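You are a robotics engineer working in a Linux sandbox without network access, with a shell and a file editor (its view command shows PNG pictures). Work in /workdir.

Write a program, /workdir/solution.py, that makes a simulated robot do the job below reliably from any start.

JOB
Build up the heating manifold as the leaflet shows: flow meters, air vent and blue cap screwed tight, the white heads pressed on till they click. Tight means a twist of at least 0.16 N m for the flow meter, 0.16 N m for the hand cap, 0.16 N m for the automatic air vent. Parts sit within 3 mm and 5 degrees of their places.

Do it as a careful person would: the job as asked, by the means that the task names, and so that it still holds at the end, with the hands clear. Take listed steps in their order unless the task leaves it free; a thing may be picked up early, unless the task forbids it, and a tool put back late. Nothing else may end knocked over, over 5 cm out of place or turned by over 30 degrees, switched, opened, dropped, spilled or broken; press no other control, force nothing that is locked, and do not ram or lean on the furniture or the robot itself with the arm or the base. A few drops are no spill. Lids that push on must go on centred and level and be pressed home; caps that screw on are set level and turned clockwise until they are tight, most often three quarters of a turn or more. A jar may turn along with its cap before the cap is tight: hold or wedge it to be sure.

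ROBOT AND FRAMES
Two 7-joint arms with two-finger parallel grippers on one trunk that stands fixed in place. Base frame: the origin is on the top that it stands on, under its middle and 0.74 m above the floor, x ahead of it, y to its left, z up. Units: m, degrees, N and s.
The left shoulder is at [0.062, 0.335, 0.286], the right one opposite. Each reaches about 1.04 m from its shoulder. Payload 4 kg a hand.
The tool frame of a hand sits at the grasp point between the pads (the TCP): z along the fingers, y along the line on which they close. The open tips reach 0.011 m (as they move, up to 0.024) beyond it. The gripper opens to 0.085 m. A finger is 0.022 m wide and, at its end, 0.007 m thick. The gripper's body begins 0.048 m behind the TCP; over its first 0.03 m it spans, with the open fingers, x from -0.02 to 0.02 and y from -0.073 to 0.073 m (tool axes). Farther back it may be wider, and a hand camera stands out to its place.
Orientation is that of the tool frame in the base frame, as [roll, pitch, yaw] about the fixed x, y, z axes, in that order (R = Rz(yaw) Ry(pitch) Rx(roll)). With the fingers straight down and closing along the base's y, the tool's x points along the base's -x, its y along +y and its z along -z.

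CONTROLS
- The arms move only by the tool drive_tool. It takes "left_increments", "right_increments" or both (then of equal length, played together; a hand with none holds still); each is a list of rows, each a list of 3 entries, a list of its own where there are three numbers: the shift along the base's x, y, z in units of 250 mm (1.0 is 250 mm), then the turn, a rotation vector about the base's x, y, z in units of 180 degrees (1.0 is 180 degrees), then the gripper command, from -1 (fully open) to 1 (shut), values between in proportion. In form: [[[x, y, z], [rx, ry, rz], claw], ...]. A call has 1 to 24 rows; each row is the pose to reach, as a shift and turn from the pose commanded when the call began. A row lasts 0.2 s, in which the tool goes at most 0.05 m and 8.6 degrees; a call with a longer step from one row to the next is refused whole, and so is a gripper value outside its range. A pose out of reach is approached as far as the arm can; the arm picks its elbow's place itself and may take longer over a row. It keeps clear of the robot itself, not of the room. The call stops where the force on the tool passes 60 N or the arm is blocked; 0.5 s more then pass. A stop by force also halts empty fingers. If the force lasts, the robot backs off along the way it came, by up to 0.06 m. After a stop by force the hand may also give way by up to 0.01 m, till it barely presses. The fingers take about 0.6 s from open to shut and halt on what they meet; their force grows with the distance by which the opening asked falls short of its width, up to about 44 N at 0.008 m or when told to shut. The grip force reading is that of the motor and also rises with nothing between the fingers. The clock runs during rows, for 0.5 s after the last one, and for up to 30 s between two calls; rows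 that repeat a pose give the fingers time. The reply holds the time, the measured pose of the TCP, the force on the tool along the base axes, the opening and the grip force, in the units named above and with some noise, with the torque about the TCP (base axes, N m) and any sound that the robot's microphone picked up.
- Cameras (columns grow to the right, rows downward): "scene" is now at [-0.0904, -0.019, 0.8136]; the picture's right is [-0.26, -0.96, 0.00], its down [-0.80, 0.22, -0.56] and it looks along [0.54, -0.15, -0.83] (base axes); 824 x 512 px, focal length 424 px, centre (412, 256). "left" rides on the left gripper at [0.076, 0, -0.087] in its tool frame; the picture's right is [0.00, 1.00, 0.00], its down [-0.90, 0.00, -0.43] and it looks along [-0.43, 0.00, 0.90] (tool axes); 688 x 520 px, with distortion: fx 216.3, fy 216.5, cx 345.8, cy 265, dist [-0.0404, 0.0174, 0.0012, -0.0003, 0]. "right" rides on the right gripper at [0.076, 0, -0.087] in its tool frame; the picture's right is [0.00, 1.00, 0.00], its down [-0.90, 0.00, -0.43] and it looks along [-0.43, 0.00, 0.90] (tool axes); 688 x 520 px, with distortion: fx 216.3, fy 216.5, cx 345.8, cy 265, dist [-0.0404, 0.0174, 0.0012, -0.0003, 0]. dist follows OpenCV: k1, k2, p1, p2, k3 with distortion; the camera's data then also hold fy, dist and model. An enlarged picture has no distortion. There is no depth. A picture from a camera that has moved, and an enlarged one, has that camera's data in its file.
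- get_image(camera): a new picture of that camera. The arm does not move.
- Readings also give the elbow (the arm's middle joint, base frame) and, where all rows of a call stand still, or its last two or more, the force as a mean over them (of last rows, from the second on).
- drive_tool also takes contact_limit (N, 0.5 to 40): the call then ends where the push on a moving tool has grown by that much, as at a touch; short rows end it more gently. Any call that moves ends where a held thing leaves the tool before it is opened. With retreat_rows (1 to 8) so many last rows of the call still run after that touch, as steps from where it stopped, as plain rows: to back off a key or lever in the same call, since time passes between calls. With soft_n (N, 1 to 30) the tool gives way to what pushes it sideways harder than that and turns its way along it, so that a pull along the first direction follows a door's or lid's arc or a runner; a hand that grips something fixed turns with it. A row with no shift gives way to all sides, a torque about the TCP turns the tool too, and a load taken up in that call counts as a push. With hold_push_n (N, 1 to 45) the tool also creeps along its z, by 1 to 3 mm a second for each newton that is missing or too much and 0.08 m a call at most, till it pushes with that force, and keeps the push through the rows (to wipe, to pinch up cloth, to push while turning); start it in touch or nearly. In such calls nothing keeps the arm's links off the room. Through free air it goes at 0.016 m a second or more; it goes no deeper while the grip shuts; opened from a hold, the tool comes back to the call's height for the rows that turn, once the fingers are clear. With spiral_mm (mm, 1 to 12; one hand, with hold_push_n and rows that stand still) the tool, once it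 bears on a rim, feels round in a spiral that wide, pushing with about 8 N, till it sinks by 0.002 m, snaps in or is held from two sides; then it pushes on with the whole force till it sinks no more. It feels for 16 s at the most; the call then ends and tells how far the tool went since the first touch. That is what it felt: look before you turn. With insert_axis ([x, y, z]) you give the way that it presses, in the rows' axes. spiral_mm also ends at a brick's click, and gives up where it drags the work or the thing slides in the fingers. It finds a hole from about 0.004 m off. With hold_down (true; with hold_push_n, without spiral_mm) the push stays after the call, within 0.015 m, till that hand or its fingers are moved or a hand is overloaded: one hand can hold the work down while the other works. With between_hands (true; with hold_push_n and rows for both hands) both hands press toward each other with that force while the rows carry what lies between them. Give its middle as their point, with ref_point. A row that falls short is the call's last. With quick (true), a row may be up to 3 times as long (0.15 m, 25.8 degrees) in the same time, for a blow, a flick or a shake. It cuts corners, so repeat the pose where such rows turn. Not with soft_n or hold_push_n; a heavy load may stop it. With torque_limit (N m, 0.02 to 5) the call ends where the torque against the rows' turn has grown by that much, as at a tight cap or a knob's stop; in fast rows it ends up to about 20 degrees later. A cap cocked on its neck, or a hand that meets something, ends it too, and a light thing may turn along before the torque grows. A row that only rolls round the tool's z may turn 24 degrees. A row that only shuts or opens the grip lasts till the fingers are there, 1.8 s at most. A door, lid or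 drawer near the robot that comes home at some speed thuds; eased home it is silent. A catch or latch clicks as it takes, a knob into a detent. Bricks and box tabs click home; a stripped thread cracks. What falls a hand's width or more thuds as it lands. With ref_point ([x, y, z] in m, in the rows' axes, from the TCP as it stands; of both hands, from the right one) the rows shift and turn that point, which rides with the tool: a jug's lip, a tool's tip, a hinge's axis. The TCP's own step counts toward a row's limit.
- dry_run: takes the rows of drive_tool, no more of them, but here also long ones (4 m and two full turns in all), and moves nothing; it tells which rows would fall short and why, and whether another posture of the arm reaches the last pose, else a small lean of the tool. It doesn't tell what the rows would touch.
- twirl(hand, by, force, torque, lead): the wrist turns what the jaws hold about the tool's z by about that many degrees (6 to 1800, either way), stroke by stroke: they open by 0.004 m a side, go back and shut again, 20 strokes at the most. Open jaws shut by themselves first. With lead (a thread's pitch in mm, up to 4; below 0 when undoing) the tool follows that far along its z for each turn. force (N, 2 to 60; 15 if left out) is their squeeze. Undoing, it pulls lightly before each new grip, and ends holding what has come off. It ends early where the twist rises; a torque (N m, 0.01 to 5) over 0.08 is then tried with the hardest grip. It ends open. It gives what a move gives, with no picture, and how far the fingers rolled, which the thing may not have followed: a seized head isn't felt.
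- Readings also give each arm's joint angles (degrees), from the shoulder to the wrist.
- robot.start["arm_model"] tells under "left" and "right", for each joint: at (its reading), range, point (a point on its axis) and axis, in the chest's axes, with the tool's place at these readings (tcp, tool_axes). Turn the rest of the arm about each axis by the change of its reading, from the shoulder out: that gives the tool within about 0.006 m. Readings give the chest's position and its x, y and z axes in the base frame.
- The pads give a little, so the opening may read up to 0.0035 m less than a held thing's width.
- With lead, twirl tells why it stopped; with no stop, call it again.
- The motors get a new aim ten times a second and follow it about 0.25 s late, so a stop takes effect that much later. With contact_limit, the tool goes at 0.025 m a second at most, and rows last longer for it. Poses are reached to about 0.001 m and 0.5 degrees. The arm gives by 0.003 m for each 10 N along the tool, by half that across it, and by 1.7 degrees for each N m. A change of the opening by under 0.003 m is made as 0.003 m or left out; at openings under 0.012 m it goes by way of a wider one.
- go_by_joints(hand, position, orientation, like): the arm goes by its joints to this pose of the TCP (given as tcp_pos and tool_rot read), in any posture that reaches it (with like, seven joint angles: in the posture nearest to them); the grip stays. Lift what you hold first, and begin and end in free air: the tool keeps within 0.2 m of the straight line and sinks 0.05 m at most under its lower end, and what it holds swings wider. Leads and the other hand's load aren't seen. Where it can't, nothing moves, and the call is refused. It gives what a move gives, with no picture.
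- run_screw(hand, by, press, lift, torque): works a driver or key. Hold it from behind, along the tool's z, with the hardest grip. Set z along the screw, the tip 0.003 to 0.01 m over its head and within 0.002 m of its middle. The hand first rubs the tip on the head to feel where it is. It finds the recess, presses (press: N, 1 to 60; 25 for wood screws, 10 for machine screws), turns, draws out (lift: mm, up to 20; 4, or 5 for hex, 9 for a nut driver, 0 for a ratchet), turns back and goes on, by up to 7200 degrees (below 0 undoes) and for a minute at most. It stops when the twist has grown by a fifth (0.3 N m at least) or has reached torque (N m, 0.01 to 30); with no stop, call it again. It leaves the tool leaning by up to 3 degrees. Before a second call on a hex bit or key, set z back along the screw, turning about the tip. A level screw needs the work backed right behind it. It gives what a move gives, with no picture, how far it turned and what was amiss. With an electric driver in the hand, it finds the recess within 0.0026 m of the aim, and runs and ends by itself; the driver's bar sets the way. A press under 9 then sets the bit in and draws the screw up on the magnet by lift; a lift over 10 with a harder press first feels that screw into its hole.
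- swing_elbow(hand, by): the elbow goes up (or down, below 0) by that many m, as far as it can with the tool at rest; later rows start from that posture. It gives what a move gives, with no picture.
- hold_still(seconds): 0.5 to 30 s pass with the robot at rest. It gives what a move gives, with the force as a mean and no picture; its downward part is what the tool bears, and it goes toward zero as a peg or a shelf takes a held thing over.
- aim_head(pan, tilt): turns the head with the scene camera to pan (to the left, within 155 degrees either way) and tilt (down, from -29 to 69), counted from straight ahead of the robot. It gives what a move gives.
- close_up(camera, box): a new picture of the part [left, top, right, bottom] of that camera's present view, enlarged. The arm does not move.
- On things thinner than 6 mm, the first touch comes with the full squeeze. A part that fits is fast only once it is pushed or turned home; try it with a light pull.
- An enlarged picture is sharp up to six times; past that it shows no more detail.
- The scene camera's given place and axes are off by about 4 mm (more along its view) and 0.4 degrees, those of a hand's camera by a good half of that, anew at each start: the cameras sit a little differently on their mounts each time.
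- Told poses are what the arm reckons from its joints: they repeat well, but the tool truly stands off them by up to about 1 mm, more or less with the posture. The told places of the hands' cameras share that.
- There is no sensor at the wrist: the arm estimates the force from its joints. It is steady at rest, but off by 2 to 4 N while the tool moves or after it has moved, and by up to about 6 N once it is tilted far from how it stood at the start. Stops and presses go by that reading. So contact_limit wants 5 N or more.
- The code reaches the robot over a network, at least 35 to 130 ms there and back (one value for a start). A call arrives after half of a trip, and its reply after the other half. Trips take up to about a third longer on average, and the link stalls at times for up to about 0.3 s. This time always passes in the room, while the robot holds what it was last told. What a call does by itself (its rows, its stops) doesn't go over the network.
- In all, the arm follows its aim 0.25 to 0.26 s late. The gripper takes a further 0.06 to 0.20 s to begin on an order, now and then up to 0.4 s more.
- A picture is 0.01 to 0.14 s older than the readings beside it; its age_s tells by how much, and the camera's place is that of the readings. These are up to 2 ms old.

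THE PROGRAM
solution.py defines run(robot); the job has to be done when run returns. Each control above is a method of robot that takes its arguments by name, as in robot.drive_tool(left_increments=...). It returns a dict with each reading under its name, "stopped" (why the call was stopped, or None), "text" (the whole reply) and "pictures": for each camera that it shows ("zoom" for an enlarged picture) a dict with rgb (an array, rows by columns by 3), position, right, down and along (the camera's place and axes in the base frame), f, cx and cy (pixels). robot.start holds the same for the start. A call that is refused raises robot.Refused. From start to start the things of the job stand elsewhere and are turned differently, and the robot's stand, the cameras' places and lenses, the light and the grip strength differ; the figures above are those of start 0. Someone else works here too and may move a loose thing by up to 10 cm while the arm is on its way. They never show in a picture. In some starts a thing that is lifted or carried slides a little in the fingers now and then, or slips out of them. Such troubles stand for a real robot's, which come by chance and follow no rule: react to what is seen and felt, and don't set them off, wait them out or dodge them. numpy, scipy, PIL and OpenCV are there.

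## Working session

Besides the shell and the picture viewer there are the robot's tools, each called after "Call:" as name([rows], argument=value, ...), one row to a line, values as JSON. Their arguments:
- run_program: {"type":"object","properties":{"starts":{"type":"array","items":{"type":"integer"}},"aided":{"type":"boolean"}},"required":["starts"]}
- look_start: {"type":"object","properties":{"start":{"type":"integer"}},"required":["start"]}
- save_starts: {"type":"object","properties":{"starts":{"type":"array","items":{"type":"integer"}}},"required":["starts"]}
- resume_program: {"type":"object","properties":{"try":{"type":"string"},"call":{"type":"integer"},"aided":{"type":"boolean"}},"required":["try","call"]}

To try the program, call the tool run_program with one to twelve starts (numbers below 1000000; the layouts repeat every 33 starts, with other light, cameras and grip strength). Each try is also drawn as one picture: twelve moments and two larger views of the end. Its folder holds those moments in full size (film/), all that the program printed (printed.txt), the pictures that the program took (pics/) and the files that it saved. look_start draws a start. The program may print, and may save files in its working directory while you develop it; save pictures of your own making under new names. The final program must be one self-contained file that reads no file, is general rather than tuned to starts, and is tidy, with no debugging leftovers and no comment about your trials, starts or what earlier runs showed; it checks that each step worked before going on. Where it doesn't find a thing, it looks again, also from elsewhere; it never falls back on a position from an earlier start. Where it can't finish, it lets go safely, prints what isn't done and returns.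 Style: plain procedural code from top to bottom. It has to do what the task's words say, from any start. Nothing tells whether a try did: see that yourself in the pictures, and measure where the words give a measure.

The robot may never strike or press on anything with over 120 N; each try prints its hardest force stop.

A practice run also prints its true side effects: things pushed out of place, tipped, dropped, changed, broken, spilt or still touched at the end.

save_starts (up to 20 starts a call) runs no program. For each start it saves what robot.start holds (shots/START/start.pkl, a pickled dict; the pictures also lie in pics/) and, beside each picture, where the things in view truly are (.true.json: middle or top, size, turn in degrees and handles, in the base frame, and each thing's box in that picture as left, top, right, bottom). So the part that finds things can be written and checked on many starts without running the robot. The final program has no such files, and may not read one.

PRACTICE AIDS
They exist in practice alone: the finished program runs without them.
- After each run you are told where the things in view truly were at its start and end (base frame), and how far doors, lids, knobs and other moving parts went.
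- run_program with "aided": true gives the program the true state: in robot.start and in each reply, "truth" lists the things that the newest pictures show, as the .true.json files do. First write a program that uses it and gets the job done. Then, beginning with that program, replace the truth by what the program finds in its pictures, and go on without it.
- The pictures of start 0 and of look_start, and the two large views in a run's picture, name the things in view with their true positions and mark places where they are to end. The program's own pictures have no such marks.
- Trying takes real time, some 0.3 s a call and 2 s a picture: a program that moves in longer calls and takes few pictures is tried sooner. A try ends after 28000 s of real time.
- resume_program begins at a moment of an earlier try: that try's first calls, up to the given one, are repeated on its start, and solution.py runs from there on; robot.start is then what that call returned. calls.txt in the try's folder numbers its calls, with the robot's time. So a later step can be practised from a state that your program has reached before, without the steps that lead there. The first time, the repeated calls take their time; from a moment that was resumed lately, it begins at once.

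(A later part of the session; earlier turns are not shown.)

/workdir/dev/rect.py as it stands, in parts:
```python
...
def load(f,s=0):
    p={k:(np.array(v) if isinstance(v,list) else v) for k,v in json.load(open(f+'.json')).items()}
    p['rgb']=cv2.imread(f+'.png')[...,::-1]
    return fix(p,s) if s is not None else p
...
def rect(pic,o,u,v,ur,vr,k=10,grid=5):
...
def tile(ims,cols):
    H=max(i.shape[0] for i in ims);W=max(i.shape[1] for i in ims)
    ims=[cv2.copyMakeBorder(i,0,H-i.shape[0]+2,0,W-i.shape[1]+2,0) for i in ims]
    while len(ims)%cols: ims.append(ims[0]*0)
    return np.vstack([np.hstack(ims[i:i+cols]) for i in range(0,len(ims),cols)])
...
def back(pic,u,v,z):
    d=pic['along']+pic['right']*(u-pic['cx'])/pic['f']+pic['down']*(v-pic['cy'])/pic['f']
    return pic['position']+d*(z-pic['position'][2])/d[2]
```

View /workdir/pics/m.png

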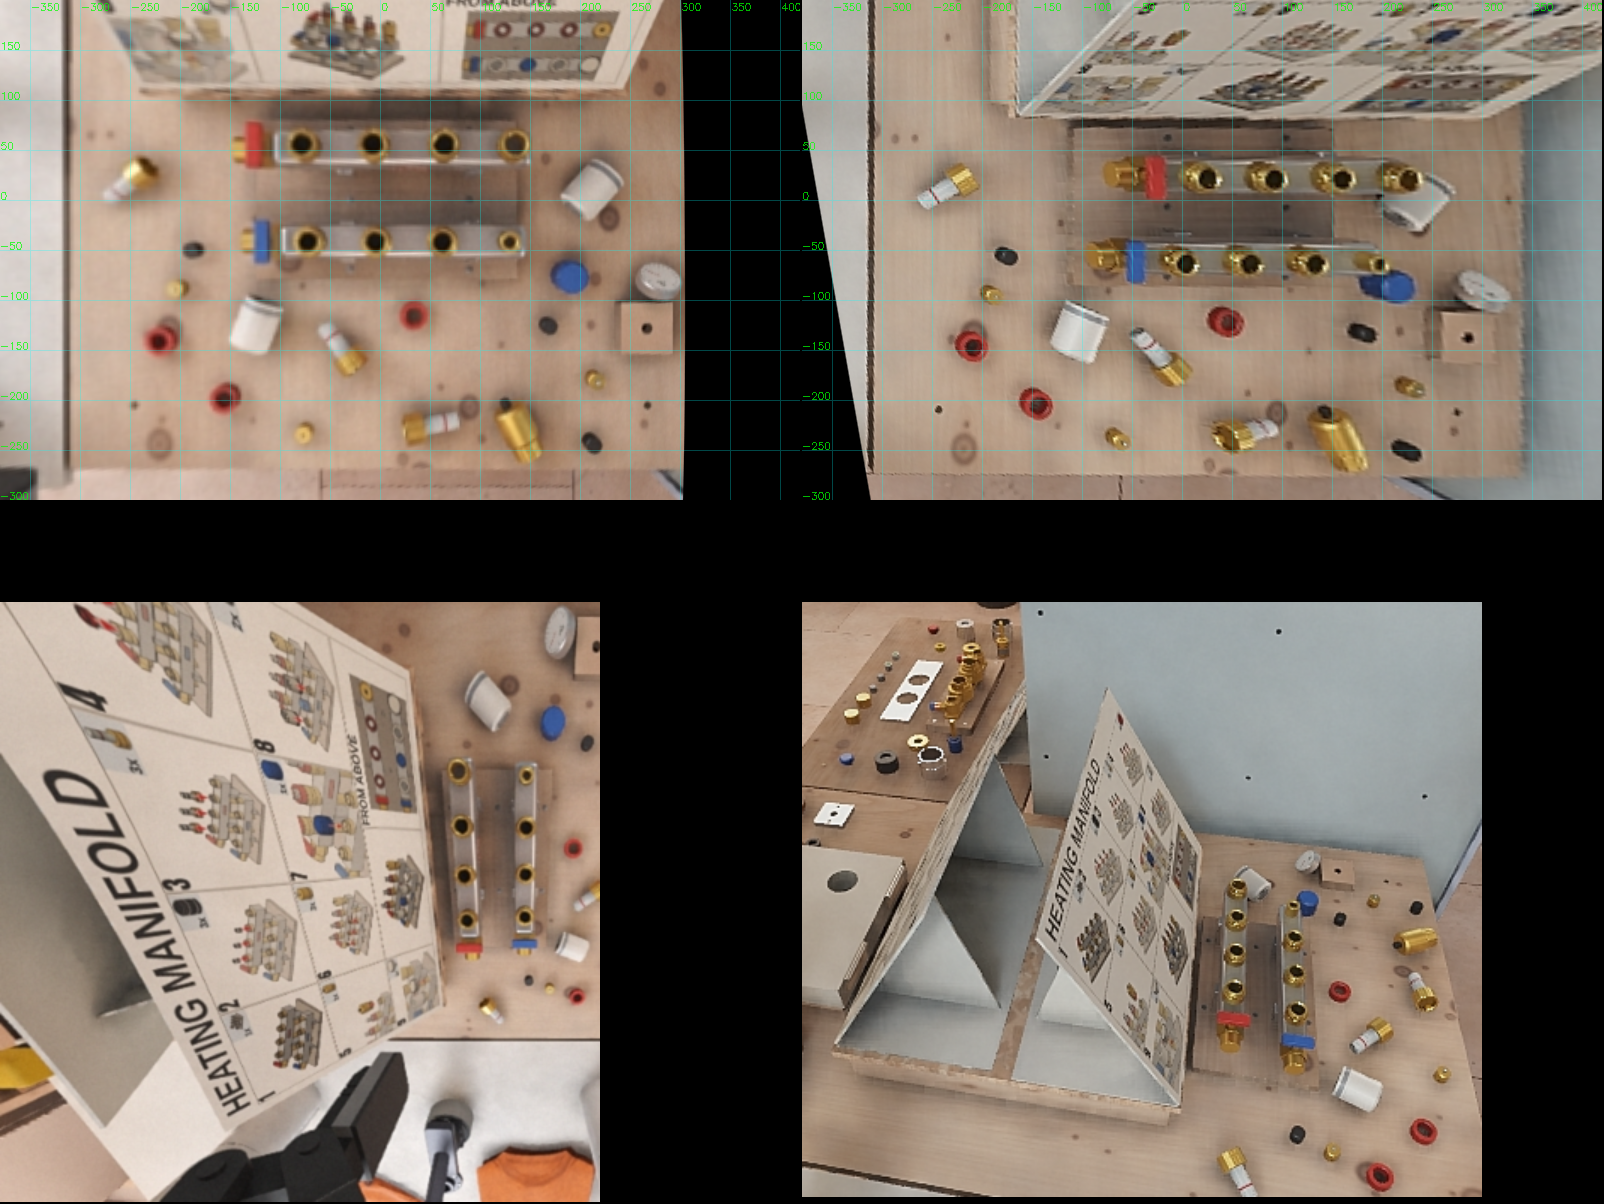

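```bash
cd /workdir; cat >> dev/rect.py <<'E'
def ray(pic,u,v):
    x,y=(u-pic['cx'])/pic['f'],(v-pic['cy'])/pic.get('fy',pic['f'])
    if 'dist' in pic: x,y=cv2.undistortPoints(np.array([[[x,y]]]),np.eye(3),pic['dist'])[0,0]
    d=pic['along']+x*pic['right']+y*pic['down']; return pic['position'],d/np.linalg.norm(d)
def tri(*rs):
    A=sum(np.eye(3)-np.outer(d,d) for o,d in rs); b=sum((np.eye(3)-np.outer(d,d))@o for o,d in rs)
    p=np.linalg.solve(A,b); return ((p-[0.51815,-0.12065,0])*1e3).round(0),round(1e3*max(np.linalg.norm(np.cross(p-o,d)) for o,d in rs),1)
E
python3 - <<'E'
exec(open('dev/rect.py').read())
P='runs/009_start0/pics/'; Q='runs/006_start0/pics/'
a=load(P+'063_right'); b=load(P+'068_scene',None); c=load(Q+'016_right')
print(tri(ray(a,295.3,267.3),ray(b,471.2,395.9)),tri(ray(a,273.3,44),ray(b,485.3,244.1)),tri(ray(a,150.7,350.7),ray(b,388.2,298.8)))
o,d=ray(b,430.6,150.6); print([((o+d*(z-o[2])/d[2]-[0.518,-0.1206,0])*1e3).round() for z in (0.3,0.33,0.36)])
for uv in [(530.6,117),(512.4,203),(615.9,214)]: print(tri(ray(c,121,281),ray(b,*uv)))
# block top corners / hole
e=load(P+'064_zoom'); f=load(P+'037_zoom'); g=load(Q+'010_zoom')
print('hole',tri(ray(f,222,102),ray(a,(596)/1.5,(646-602)/1.5)))
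print('corner',tri(ray(f,535,144),ray(g,(1717-1238)/0.9,(644-468)/0.9)))
print('block',[(back(g,u/0.9,v/0.9,0.02)-[0.518,-0.1206,0]).round(3) for u,v in [(1717-1238,644-468),(1507-1238,644-468)]])
s=load(Q+'017_zoom'); s2=load(Q+'019_zoom');s3=load(Q+'016_right')
O=np.array([0.51815,-0.12065,0])
cv2.imwrite('pics/m.png',tile([rect(s,O+[0,-0.04,0],X,Z,(-125,-30),(0,110),4,10),rect(s2,O+[0,-0.04,0],X,Z,(45,140),(0,110),4,10),rect(s,O+[0,0.04,0],X,Z,(-135,-30),(10,120),4,10),rect(load(Q+'008_zoom'),O+[0,0,0.012],X,Y,(30,140),(-100,10),4,10)],4))
E
```

```text
(array([-200.,   91.,   71.]), np.float64(1.3)) (array([212.,  87.,  85.]), np.float64(0.8)) (array([-203.,  241.,  332.]), np.float64(1.0))
[array([276., 243., 300.]), array([227., 237., 330.]), array([177., 231., 360.])]
(array([454.,  48., 202.]), np.float64(109.9))
(array([351.,  26., 113.]), np.float64(4.2))
(array([ 198., -167.,  163.]), np.float64(61.9))
hole (array([ 259., -125.,   18.]), np.float64(0.2))
corner (array([ 234., -100.,   17.]), np.float64(0.0))
block [array([ 0.233, -0.1  ,  0.02 ]), array([ 0.233, -0.149,  0.02 ])]
```

View /workdir/pics/m.png

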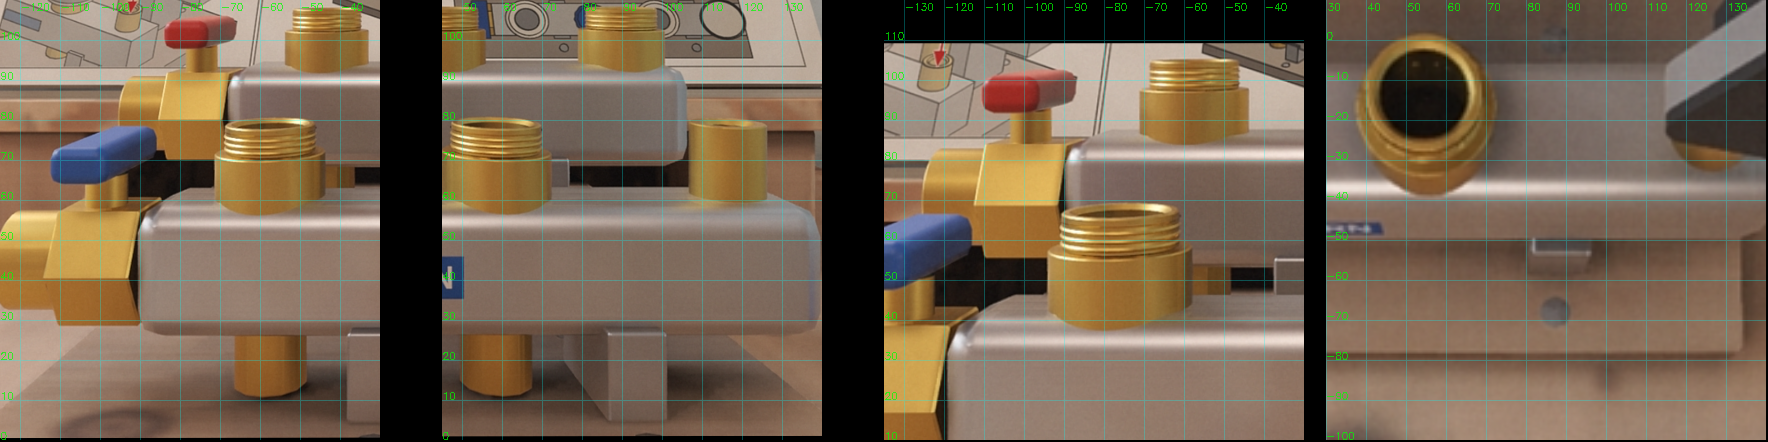

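```bash
cd /workdir; ls; cat dev/base.py
```

```text
dev
pics
runs
shots
solution.py
start0
import numpy as np, cv2, pickle
from scipy.spatial.transform import Rotation as Rot

def rot_of(rpy): return Rot.from_euler('xyz', rpy, degrees=True).as_matrix()
def rz(a): return Rot.from_euler('z', a, degrees=True).as_matrix()
def ry(a): return Rot.from_euler('y', a, degrees=True).as_matrix()
def rx(a): return Rot.from_euler('x', a, degrees=True).as_matrix()
DOWN = rot_of([180,0,180])
S = {}
def note(r):
    S['r']=r
    return r
def pose(h):
    r=S['r']
    return np.array(r[h+'_tcp_pos']), rot_of(r[h+'_tool_rot'])
def move(robot,h,p,R,claw=-1,step=0.045,**kw):
    while True:
        p0,R0=pose(h)
        d=np.array(p)-p0
        rv=Rot.from_matrix(R@R0.T).as_rotvec(degrees=True)
        n=max(1,int(np.ceil(max(np.linalg.norm(d)/step,np.linalg.norm(rv)/8))))
        rows=[[list(d*(i/n)/0.25),list(rv*(i/n)/180),claw] for i in range(1,min(n,24)+1)]
        r=note(robot.drive_tool(**{h+'_increments':rows},**kw))
        if n<=24 or r['stopped']: return r
def look_R(along, down_hint):
    # tool rotation so that camera looks along
    a=np.array(along,float);a/=np.linalg.norm(a)
    d=np.array(down_hint,float);d-=a*(a@d);d/=np.linalg.norm(d)
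    r=np.cross(d,a)
    C=np.array([[0,1,0],[-0.9026,0,-0.4305],[-0.4305,0,0.9026]]).T
    return np.array([r,d,a]).T@C.T
CAM=np.array([0.076,0,-0.087])
def proj(pic,P):
    d=np.atleast_2d(P)-pic['position']
    x,y,z=d@pic['right'],d@pic['down'],d@pic['along']
    x,y=x/z,y/z
    if 'dist' in pic:
        k1,k2,p1,p2,k3=pic['dist']; r2=x*x+y*y; g=1+k1*r2+k2*r2*r2+k3*r2**3
        x,y=x*g+2*p1*x*y+p2*(r2+2*x*x), y*g+p1*(r2+2*y*y)+2*p2*x*y
    return np.stack([pic['cx']+pic['f']*x,pic['cy']+pic.get('fy',pic['f'])*y],-1)
def cam_now(robot,h):
    p,R=pose(h); s=robot.start['pictures'][h]
    c={k:s[k] for k in('f','fy','cx','cy','dist')}
    c.update(position=p+R@CAM,right=R@[0,1,0],down=R@[-0.9026,0,-0.4305],along=R@[-0.4305,0,0.9026])
    return c
def zoom_at(robot,h,P,w=116):
    u,v=proj(cam_now(robot,h),P)[0]
    hh=w*0.75
    l=int(np.clip(u-w/2,0,688-w)); t=int(np.clip(v-hh/2,0,520-hh))
    return robot.close_up(camera=h,box=[l,t,int(l+w),int(t+hh)])
def spin(axis,deg):
    K=np.cross(np.eye(3),axis); a=np.radians(deg)[...,None,None]
    return np.eye(3)+np.sin(a)*K+(1-np.cos(a))*(K@K)
def arm_setup(start):
    m=start['arm_model']['right']
    ax=np.array(m['axis']); 
    S['arm']=dict(at=np.array(m['at']),axis=ax/np.linalg.norm(ax,axis=1)[:,None],point=np.array(m['point'])+start['chest position'],tcp=np.array(m['tcp'])+start['chest position'],rot=np.array(m['tool_axes']).T,range=np.array(m['range']))
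def fk(q):
    A=S['arm']; q=np.atleast_2d(q); n=len(q)
    R=np.tile(np.eye(3),(n,1,1)); t=np.zeros((n,3)); pts=[];axs=[]
    for j in range(7):
        pts.append(R@A['point'][j]+t); axs.append(R@A['axis'][j])
        R=R@spin(A['axis'][j],q[:,j]-A['at'][j]); t=pts[-1]-R@A['point'][j]
    return R@A['tcp']+t,R@A['rot'],np.stack(pts,1),np.stack(axs,1)
def ik(P,R,j3=0):
    A=S['arm']; P=np.atleast_2d(P); R=np.reshape(R,(-1,3,3)); n=len(P)
    q=np.tile([0,35,j3,85,0,60,0.],(n,1))
    w=P-0.31*R[:,:,2]-A['point'][1]
    q[:,0]=np.degrees(np.arctan2(w[:,1],w[:,0]))
    free=[0,1,3,4,5]
    for it in range(25):
        p,r,pts,axs=fk(q)
        e=np.hstack([P-p,0.3*(R[:,:,2]-r[:,:,2])])
        J=np.concatenate([np.cross(axs,p[:,None]-pts),0.3*np.cross(axs,r[:,None,:,2])],2)[:,free]
        d=np.linalg.solve(J@J.transpose(0,2,1)+1e-4*np.eye(5),J@e[...,None])[...,0]
        q[:,free]+=np.clip(np.degrees(d),-20,20)
    p,r,pts,axs=fk(q)
    q[:,6]=np.degrees(np.arctan2(np.sum(np.cross(r[:,:,0],R[:,:,0])*axs[:,6],1),np.sum(r[:,:,0]*R[:,:,0],1)))
    m=np.minimum(q-A['range'][:,0],A['range'][:,1]-q).min(1)
    return q,np.where(np.linalg.norm(e,axis=1)<0.001,m,-99)
def rpy_of(R): return [float(a) for a in Rot.from_matrix(R).as_euler('xyz',degrees=True)]
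def goj(robot,p,R):
    q,m=ik(p,R)
    r=note(robot.go_by_joints(hand='right',position=[float(a) for a in p],orientation=rpy_of(R),like=[float(a) for a in q[0]]))
    pass
    return r
def park_left(robot):
    p,R=pose('left')
    move(robot,'left',[p[0]-0.03,p[1],0.46],R)
    move(robot,'left',[0.33,0.45,0.46],R)
LOG=[]
def log(*a):
    print(*a)
def claw_of(w): return float(np.clip(1-w/0.04265,-1,1))
def tip(w): return -0.0328+np.sqrt(0.057**2-(w/2-0.006)**2)
def show(tag,r):
    extra=[l for l in r['text'].split('\n') if not l.startswith(('time','left','right_','chest','head p','right joints'))]
    print(tag,r['time'],r['right_tcp_pos'],'yaw',r['right_tool_rot'][2],'F',r['right_ft_force'],'Tz',r['right_ft_torque'][2],'w',r['right_opening'],r['right_grasp_force'],r['stopped'],extra)
    return r
def grip(robot,w):
    S['claw']=claw_of(w)
    return note(robot.drive_tool(right_increments=[[[0,0,0],[0,0,0],S['claw']]]*2))
def line(robot,p,R=None,step=0.045,**kw):
    return move(robot,'right',p,pose('right')[1] if R is None else R,S['claw'],step,**kw)
def still(robot,n=3,**kw):
    return note(robot.drive_tool(right_increments=[[[0,0,0],[0,0,0],S['claw']]]*n,**kw))
def truth(r,name): 
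    return [(t['centre'],t['tilt'],t['yaw']) for t in r['truth'] if t['name']==name and t['centre'][2]>0.05]
```

```bash
cd /workdir; ls dev runs shots | head -120; cat dev/ba.py; cat dev/rect.py; cat dev/mont.py
```

```text
dev:
ba.py
base.py
cal.pkl
mont.py
rect.py

runs:
002_start1
004_start0
005_start0
006_start0
007_start0
008_start0
009_start0
010_start0
010_start15
010_start24
010_start7
011_start0

shots:
0
1
10
11
12
13
14
15
16
17
18
19
2
20
21
22
23
24
25
26
27
28
29
3
30
31
32
33
34
4
5
6
7
8
9
import pickle,cv2,numpy as np,sys
from scipy.optimize import least_squares
from scipy.ndimage import map_coordinates
exec(open('dev/base.py').read())
def rays(pic,uv):
    return np.c_[(uv[:,0]-pic['cx'])/pic['f'],(uv[:,1]-pic['cy'])/pic['f'],np.ones(len(uv))]
def holes(pic):
    im=pic['rgb'].astype(np.float32); v=cv2.GaussianBlur(im[...,0],(0,0),1.0)
    med=np.median(v)
    m=(v<0.42*med).astype(np.uint8)
    m=cv2.morphologyEx(m,cv2.MORPH_CLOSE,np.ones((5,5)))
    out=[]
    for c in cv2.findContours(m,cv2.RETR_EXTERNAL,cv2.CHAIN_APPROX_NONE)[0]:
        if len(c)<60: continue
        (x,y),(a,b),an=cv2.fitEllipse(c)
        if abs(cv2.contourArea(c)/(np.pi*a*b/4)-1)>0.08 or a/b<0.6: continue
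        t=np.linspace(0,2*np.pi,48,endpoint=False)
        ca,sa=np.cos(np.radians(an)),np.sin(np.radians(an))
        e=np.c_[a/2*np.cos(t)*ca-b/2*np.sin(t)*sa,a/2*np.cos(t)*sa+b/2*np.sin(t)*ca]
        P=np.array([x,y])+e*1.25
        if P.min()<0 or P[:,0].max()>687 or P[:,1].max()>515: continue
        col=im[P[:,1].astype(int),P[:,0].astype(int)]
        if np.median(col[:,2]/(col[:,1]+1))>0.6: continue
        n=e/np.linalg.norm(e,axis=1)[:,None]; s=np.arange(-5,6,0.25)
        Q=np.array([x,y])+e[:,None]+n[:,None]*s[:,None]
        pr=map_coordinates(v,[Q[...,1],Q[...,0]],order=1)
        g=np.gradient(pr,axis=1); k=g.argmax(1)
        out.append(Q[np.arange(48),k])
    return out
ALL={}
for s in [0,7,15,24]:
    D=pickle.load(open(f'runs/010_start{s}/cal.pkl','rb'))
    m=D[0]['m']; obs=[]
    for i,d in enumerate(D):
        if d['tag']=='finger': continue
        pic=d['pic']; C=np.array([pic['right'],pic['down'],pic['along']]).T
        for uv in holes(pic):
            r=rays(pic,uv)@C.T; p=pic['position']+r*((0.094-pic['position'][2])/r[:,2])[:,None]
            l=rz(-m['yaw'])@(p.mean(0)-m['centre'])
            k=int(round((l[0]+0.054)/0.054)); bar=int(l[1]>0)
            if k in(0,1,2) and abs(l[0]+0.054-k*0.054)<0.02: obs.append((i,bar,k,rays(pic,uv)))
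    R0=rot_of(D[0]['rot']); pic=D[0]['pic']; C=np.array([pic['right'],pic['down'],pic['along']]).T
    def res(x,per=False,use=None):
        out=[]
        for i,bar,k,r in obs:
            pic=D[i]['pic']; C=np.array([pic['right'],pic['down'],pic['along']]).T
            o=pic['position']+C@x[:3]*1e-3; Cn=C@Rot.from_rotvec(x[3:6],degrees=True).as_matrix()
            c=np.array([x[6],x[7],0])*1e-3+rz(x[8])@[(k-1)*x[9]*1e-3,(bar-.5)*x[10]*1e-3,x[11+bar]*1e-3]
            d=r@Cn.T; p=o+d*((c[2]-o[2])/d[:,2])[:,None]
            e=np.linalg.norm(p-c,axis=1)*1e3-x[13]
            out.append(e if not per else (i,bar,k,(p.mean(0)-c)[:2]*1e3,e.std()))
        return out if per else np.concatenate(out)
    x0=np.r_[np.zeros(6),m['centre'][0]*1e3,m['centre'][1]*1e3,m['yaw'],54,76,81,105,8.5]
    f=least_squares(res,x0,loss='soft_l1',f_scale=0.2)
    print(s,len(obs),'mount',f.x[:6].round(2),'pose',f.x[6:9].round(2),m['centre'],m['yaw'],'geo',f.x[9:].round(2),'rms',np.sqrt(np.mean(f.fun**2)).round(3))
    P=res(f.x,True)
    print('   ',[(i,np.mean([p[3] for p in P if p[0]==i],0).round(2).tolist()) for i in sorted({p[0] for p in P})])
    pic=D[0]['pic']; C=np.array([pic['right'],pic['down'],pic['along']]).T
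    o=pic['position']+C@f.x[:3]*1e-3; Cn=C@Rot.from_rotvec(f.x[3:6],degrees=True).as_matrix()
    print('    told in tool',(R0.T@(pic['position']-D[0]['tcp'])*1e3).round(2),'true in tool',(R0.T@(o-D[0]['tcp'])*1e3).round(2),(R0.T@Cn[:,2]).round(4),(R0.T@Cn[:,0]).round(4))
    ALL[s]=f.x
pickle.dump(ALL,open('dev/cal.pkl','wb'))
import pickle,cv2,numpy as np,json
exec(open('dev/base.py').read())
CAL=pickle.load(open('dev/cal.pkl','rb'))
def load(f,s=0):
    p={k:(np.array(v) if isinstance(v,list) else v) for k,v in json.load(open(f+'.json')).items()}
    p['rgb']=cv2.imread(f+'.png')[...,::-1]
    return fix(p,s) if s is not None else p
def fix(pic,s):
    x=CAL[s]; pic=dict(pic); C=np.array([pic['right'],pic['down'],pic['along']]).T
    pic['position']=pic['position']+C@x[:3]*1e-3; Cn=C@Rot.from_rotvec(x[3:6],degrees=True).as_matrix()
    pic['right'],pic['down'],pic['along']=Cn.T
    return pic
def rect(pic,o,u,v,ur,vr,k=10,grid=5):
    U,V=np.meshgrid(np.arange(ur[0],ur[1],1/k),np.arange(vr[1],vr[0],-1/k))
    P=np.array(o)+U[...,None]*1e-3*np.array(u)+V[...,None]*1e-3*np.array(v)
    uv=proj(pic,P.reshape(-1,3)).reshape(U.shape+(2,)).astype(np.float32)
    im=cv2.remap(np.ascontiguousarray(pic['rgb'][...,::-1]),uv[...,0],uv[...,1],cv2.INTER_LINEAR)
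    ov=im.copy()
    for a in range(int(np.ceil(ur[0]/grid))*grid,int(ur[1]),grid):
        x=int(round((a-ur[0])*k)); cv2.line(ov,(x,0),(x,im.shape[0]),(255,255,0),1); cv2.putText(im,str(a),(x+1,10),0,0.33,(0,255,0),1)
    for a in range(int(np.ceil(vr[0]/grid))*grid,int(vr[1]),grid):
        y=int(round((vr[1]-a)*k)); cv2.line(ov,(0,y),(im.shape[1],y),(255,255,0),1); cv2.putText(im,str(a),(0,y-1),0,0.33,(0,255,0),1)
    return cv2.addWeighted(im,0.72,ov,0.28,0)
def tile(ims,cols):
    H=max(i.shape[0] for i in ims);W=max(i.shape[1] for i in ims)
    ims=[cv2.copyMakeBorder(i,0,H-i.shape[0]+2,0,W-i.shape[1]+2,0) for i in ims]
    while len(ims)%cols: ims.append(ims[0]*0)
    return np.vstack([np.hstack(ims[i:i+cols]) for i in range(0,len(ims),cols)])
X,Y,Z=np.eye(3)
def side(pic,p,ur,vr,k=8):
    d=np.array([p[0],p[1],0])-pic['position']; d[2]=0; d/=np.linalg.norm(d)
    return rect(pic,[p[0],p[1],0],np.cross(d,Z),Z,ur,vr,k)
def lying(pic,p,yaw,tilt,k=8):
    a=rz(yaw)@ry(tilt)@Z; s=np.cross(a,Z); s/=np.linalg.norm(s)
    return rect(pic,p,s,a,(-23,23),(-34,34),k)
def back(pic,u,v,z):
    d=pic['along']+pic['right']*(u-pic['cx'])/pic['f']+pic['down']*(v-pic['cy'])/pic['f']
    return pic['position']+d*(z-pic['position'][2])/d[2]
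def ray(pic,u,v):
    x,y=(u-pic['cx'])/pic['f'],(v-pic['cy'])/pic.get('fy',pic['f'])
    if 'dist' in pic: x,y=cv2.undistortPoints(np.array([[[x,y]]]),np.eye(3),pic['dist'])[0,0]
    d=pic['along']+x*pic['right']+y*pic['down']; return pic['position'],d/np.linalg.norm(d)
def tri(*rs):
    A=sum(np.eye(3)-np.outer(d,d) for o,d in rs); b=sum((np.eye(3)-np.outer(d,d))@o for o,d in rs)
    p=np.linalg.solve(A,b); return ((p-[0.51815,-0.12065,0])*1e3).round(0),round(1e3*max(np.linalg.norm(np.cross(p-o,d)) for o,d in rs),1)
import sys,cv2,numpy as np
# mont.py out cols scale rot files...
out,cols,sc,rot=sys.argv[1],int(sys.argv[2]),float(sys.argv[3]),int(sys.argv[4])
ims=[]
for f in sys.argv[5:]:
    im=cv2.imread(f)
    if rot: im=cv2.rotate(im,cv2.ROTATE_180)
    W,H=int(688*sc),int(520*sc)
    k=min(W/im.shape[1],H/im.shape[0])
    im=cv2.resize(im,None,fx=k,fy=k,interpolation=cv2.INTER_AREA if k<1 else cv2.INTER_CUBIC)
    o=np.zeros((H,W,3),np.uint8); o[:im.shape[0],:im.shape[1]]=im[:H,:W]
    cv2.putText(o,f.split('/')[-1][:-4],(3,16),0,0.55,(0,255,255),1,cv2.LINE_AA)
    ims.append(o)
while len(ims)%cols: ims.append(ims[0]*0)
cv2.imwrite(out,np.vstack([np.hstack(ims[i:i+cols]) for i in range(0,len(ims),cols)]))
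```

View /workdir/start0/pics/000_scene.png

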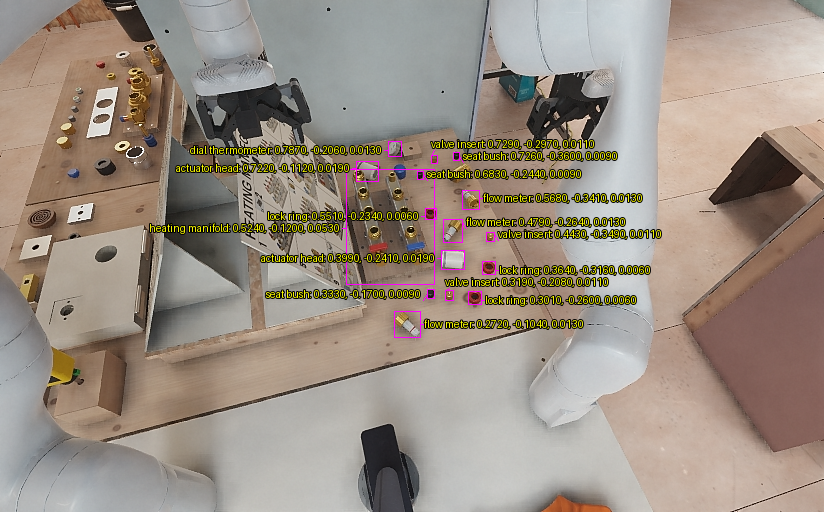

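```bash
cd /workdir; ls shots/0 shots/0/pics runs/011_start0 runs/011_start0/pics | head -70; python3 -c "
import pickle
s=pickle.load(open('shots/0/start.pkl','rb'))
print(s.keys())
import json
t=json.load(open('shots/0/pics/000_scene.true.json'))
print(json.dumps(t)[:3000])
"; sed -n '/^def run/,$p' solution.py
```

```text
runs/011_start0:
calls.txt
film
film.png
pics
printed.txt
solution.py

runs/011_start0/pics:
000_left.json
000_left.png
000_right.json
000_right.png
000_scene.json
000_scene.png
012_zoom.json
012_zoom.png
020_zoom.json
020_zoom.png
023_zoom.json
023_zoom.png
029_zoom.json
029_zoom.png
038_zoom.json
038_zoom.png
046_zoom.json
046_zoom.png
050_zoom.json
050_zoom.png
056_zoom.json
056_zoom.png
065_zoom.json
065_zoom.png
073_zoom.json
073_zoom.png
076_zoom.json
076_zoom.png
082_zoom.json
082_zoom.png

shots/0:
pics
start.pkl

shots/0/pics:
000_left.json
000_left.png
000_left.true.json
000_right.json
000_right.png
000_right.true.json
000_scene.json
000_scene.png
000_scene.true.json
dict_keys(['stopped', 'text', 'time', 'left_tcp_pos', 'left_tool_rot', 'left_ft_force', 'left_ft_torque', 'left_opening', 'left_grasp_force', 'left_joint angles', 'left_elbow', 'right_tcp_pos', 'right_tool_rot', 'right_ft_force', 'right_ft_torque', 'right_opening', 'right_grasp_force', 'right_joint angles', 'right_elbow', 'chest position', 'chest axes', 'head pan, tilt', 'pictures', 'arm_model'])
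{"time_s": 0.0, "things": [{"name": "heating manifold", "centre": [0.524, -0.12, 0.053], "size": [0.256, 0.156, 0.106], "yaw": 0.0, "tilt": 0, "foot_top_z": [0.0, 0.106], "box": [346, 169, 434, 284]}, {"name": "seat bush", "centre": [0.683, -0.244, 0.009], "size": [0.016, 0.016, 0.017], "yaw": 21.0, "tilt": 0, "foot_top_z": [0.0, 0.017], "box": [417, 171, 423, 179]}, {"name": "lock ring", "centre": [0.301, -0.26, 0.006], "size": [0.027, 0.027, 0.012], "yaw": 93.0, "tilt": 0, "foot_top_z": [0.0, 0.012], "box": [468, 291, 481, 304]}, {"name": "valve insert", "centre": [0.319, -0.208, 0.011], "size": [0.016, 0.016, 0.022], "yaw": -141.0, "tilt": 0, "foot_top_z": [0.0, 0.022], "box": [445, 290, 453, 300]}, {"name": "seat bush", "centre": [0.333, -0.17, 0.009], "size": [0.016, 0.016, 0.017], "yaw": 144.0, "tilt": 0, "foot_top_z": [0.0, 0.017], "box": [427, 289, 434, 298]}, {"name": "lock ring", "centre": [0.364, -0.316, 0.006], "size": [0.027, 0.027, 0.012], "yaw": 46.0, "tilt": 0, "foot_top_z": [0.0, 0.012], "box": [482, 261, 495, 274]}, {"name": "valve insert", "centre": [0.443, -0.349, 0.011], "size": [0.016, 0.016, 0.022], "yaw": 58.0, "tilt": 0, "foot_top_z": [0.0, 0.022], "box": [486, 232, 494, 241]}, {"name": "seat bush", "centre": [0.726, -0.36, 0.009], "size": [0.016, 0.016, 0.017], "yaw": -56.0, "tilt": 0, "foot_top_z": [0.0, 0.017], "box": [453, 152, 459, 160]}, {"name": "lock ring", "centre": [0.551, -0.234, 0.006], "size": [0.027, 0.027, 0.012], "yaw": 4.0, "tilt": 0, "foot_top_z": [0.0, 0.012], "box": [425, 208, 436, 219]}, {"name": "valve insert", "centre": [0.729, -0.297, 0.011], "size": [0.016, 0.016, 0.022], "yaw": -27.0, "tilt": 0, "foot_top_z": [0.0, 0.022], "box": [431, 155, 437, 163]}, {"name": "dial thermometer", "centre": [0.787, -0.206, 0.013], "size":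 [0.04, 0.04, 0.031], "yaw": -10.0, "tilt": 50, "foot_top_z": [-0.015, 0.041], "box": [388, 141, 401, 156]}, {"name": "flow meter", "centre": [0.479, -0.264, 0.013], "size": [0.03, 0.03, 0.054], "yaw": 131.0, "tilt": 101, "foot_top_z": [-0.007, 0.033], "box": [443, 219, 462, 242]}, {"name": "flow meter", "centre": [0.272, -0.104, 0.013], "size": [0.03, 0.03, 0.054], "yaw": -146.0, "tilt": 101, "foot_top_z": [-0.007, 0.033], "box": [394, 311, 420, 337]}, {"name": "flow meter", "centre": [0.568, -0.341, 0.013], "size": [0.03, 0.03, 0.054], "yaw": 7.0, "tilt": 101, "foot_top_z": [-0.007, 0.033], "box": [462, 190, 479, 209]}, {"name": "actuator head", "centre": [0.399, -0.241, 0.019], "size": [0.038, 0.038, 0.048], "yaw": 69.0, "tilt": 90, "foot_top_z": [0.0, 0.038], "box": [441, 250, 464, 269]}, {"name": "actuator head", "centre": [0.722, -0.112, 0.019], "size": [0.038, 0.038, 0.048], "yaw": 48.0, "tilt": 90, "foot_top_z": [0.0, 0.038], "box": [356, 161, 378, 181]}]}
def run(robot):
    note(robot.start); arm_setup(robot.start); S['claw']=-1
    park_left(robot)
    R=rz(180)@DOWN
    for k,xy,off in [(0,(0.333,-0.17),0),(1,(0.683,-0.244),0.0012),(2,(0.726,-0.36),0.002)]:
        top_pick(robot,xy,0.010,0.016,R)
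        T=port(1,k)+[0,off,0.010+tip(0.016)]
        line(robot,[T[0],T[1],0.2],R)
        line(robot,T+0.004*Z,R); show('hover',line(robot,T+0.003*Z,R))
        for dz in [-0.002,-0.005,-0.009]:
            show('down',line(robot,T+dz*Z,R,step=0.002,contact_limit=12))
        zoom_at(robot,'right',port(1,k))
        show('open',grip(robot,0.026))
        line(robot,T+0.03*Z,R)
        r=zoom_at(robot,'right',port(1,k)); print(truth(r,'seat bush'))
        grip(robot,0)
        T=port(1,k)+[0,0,tip(0)]
        line(robot,T+0.012*Z,R)
        show('press',line(robot,T-0.006*Z,R,step=0.002,contact_limit=20))
        line(robot,T+0.06*Z,R)
        r=zoom_at(robot,'right',port(1,k)); print(truth(r,'seat bush'))
```

```bash
cd /workdir; python3 -c "
import pickle,numpy as np
s=pickle.load(open('shots/0/start.pkl','rb'))
m=s['arm_model']['right']
for k,v in m.items(): print(k,v)
print(s['pictures']['right'].keys())
"; cat runs/011_start0/printed.txt | cut -c1-330 | head -12; cat runs/011_start0/calls.txt | head -20 | cut -c1-200
```

```text
at [48.77, 23.0, 89.81, 98.91, -23.26, 81.78, -135.43]
range [[-175.0, 175.0], [-126.0, 126.0], [-175.0, 175.0], [2.0, 145.0], [-175.0, 175.0], [-117.0, 117.0], [-175.0, 175.0]]
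point [[0.06, -0.33, -0.1283], [0.064, -0.3335, 0.0], [0.123, -0.2759, 0.1937], [0.181, -0.2097, 0.3849], [0.3319, -0.35, 0.3524], [0.4067, -0.4234, 0.3372], [0.4067, -0.4232, 0.1697]]
axis [[0.0, 0.0, 1.0], [-0.7521, 0.6591, 0.0], [-0.2575, -0.2938, -0.9205], [0.6042, 0.6945, -0.3907], [-0.7051, 0.6943, 0.1439], [0.7016, 0.7126, 0.0001], [0.0005, -0.0006, 1.0]]
slides [False, False, False, False, False, False, False]
tcp [0.4066, -0.4231, 0.0277]
tool_axes [[-1.0, -0.0002, 0.0005], [-0.0002, 1.0, 0.0006], [-0.0005, 0.0006, -1.0]]
dict_keys(['position', 'right', 'down', 'along', 'f', 'cx', 'cy', 'fy', 'dist', 'model', 'age_s', 'rgb'])
grip 17.2 [0.3331, -0.1703, 0.0348] yaw 0.3 F [0.4, 0.4, 2.3] Tz 0.09 w 0.0155 43.6 None []
hover 23.2 [0.46, -0.0805, 0.1435] yaw -0.2 F [1.1, 0.7, 0.6] Tz 0.0 w 0.0155 43.4 None []
down 24.3 [0.4603, -0.0805, 0.1387] yaw 0.4 F [-0.1, -0.6, 1.8] Tz 0.0 w 0.0155 44.4 None []
down 25.5 [0.4601, -0.0807, 0.1386] yaw 0.0 F [-1.7, -1.1, 9.5] Tz -0.07 w 0.0155 44.2 None []
down 27.1 [0.4603, -0.0803, 0.1385] yaw -0.1 F [0.7, -0.9, 1.4] Tz -0.06 w 0.0155 44.0 stopped in row 4 (right hand): the force on the tool changed by as much as was asked; the commanded pose now lies on the row's line, as far along as the tool got ["stopped in row 4 (right hand): the force on the tool changed by as much as was 
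open 28.3 [0.4599, -0.0811, 0.1385] yaw -0.1 F [1.3, 0.3, 1.6] Tz -0.18 w 0.0256 0.1 None []
[([0.461, -0.081, 0.112], 1, 144.0)]
press 33.5 [0.4597, -0.0803, 0.1407] yaw 0.0 F [-1.1, -1.0, 2.7] Tz 0.01 w 0.0 34.9 stopped in row 8 (right hand): the force on the tool changed by as much as was asked; the commanded pose now lies on the row's line, as far along as the tool got ["stopped in row 8 (right hand): the force on the tool changed by as much as was ask
[([0.461, -0.08, 0.108], 2, 144.0)]
grip 43.2 [0.6827, -0.245, 0.0347] yaw 0.0 F [0.7, 1.1, 1.4] Tz -0.09 w 0.016 43.7 None []
hover 48.1 [0.5184, -0.0794, 0.1425] yaw -0.1 F [1.0, 0.5, 0.9] Tz -0.04 w 0.016 43.7 None []
down 49.3 [0.518, -0.0797, 0.1384] yaw 0.0 F [0.8, 0.1, 2.4] Tz -0.11 w 0.016 43.5 None []
1 1.0 s drive_tool
2 6.2 s drive_tool
3 7.7 s drive_tool
4 13.8 s go_by_joints
5 15.1 s drive_tool
6 16.0 s drive_tool
7 17.2 s drive_tool
8 19.3 s drive_tool
9 19.3 s close_up
10 21.5 s drive_tool
11 22.4 s drive_tool
12 23.2 s drive_tool
13 24.3 s drive_tool
14 25.5 s drive_tool
15 27.1 s drive_tool
16 27.1 s close_up
17 28.3 s drive_tool
18 29.0 s drive_tool
19 29.1 s close_up
20 30.4 s drive_tool
```

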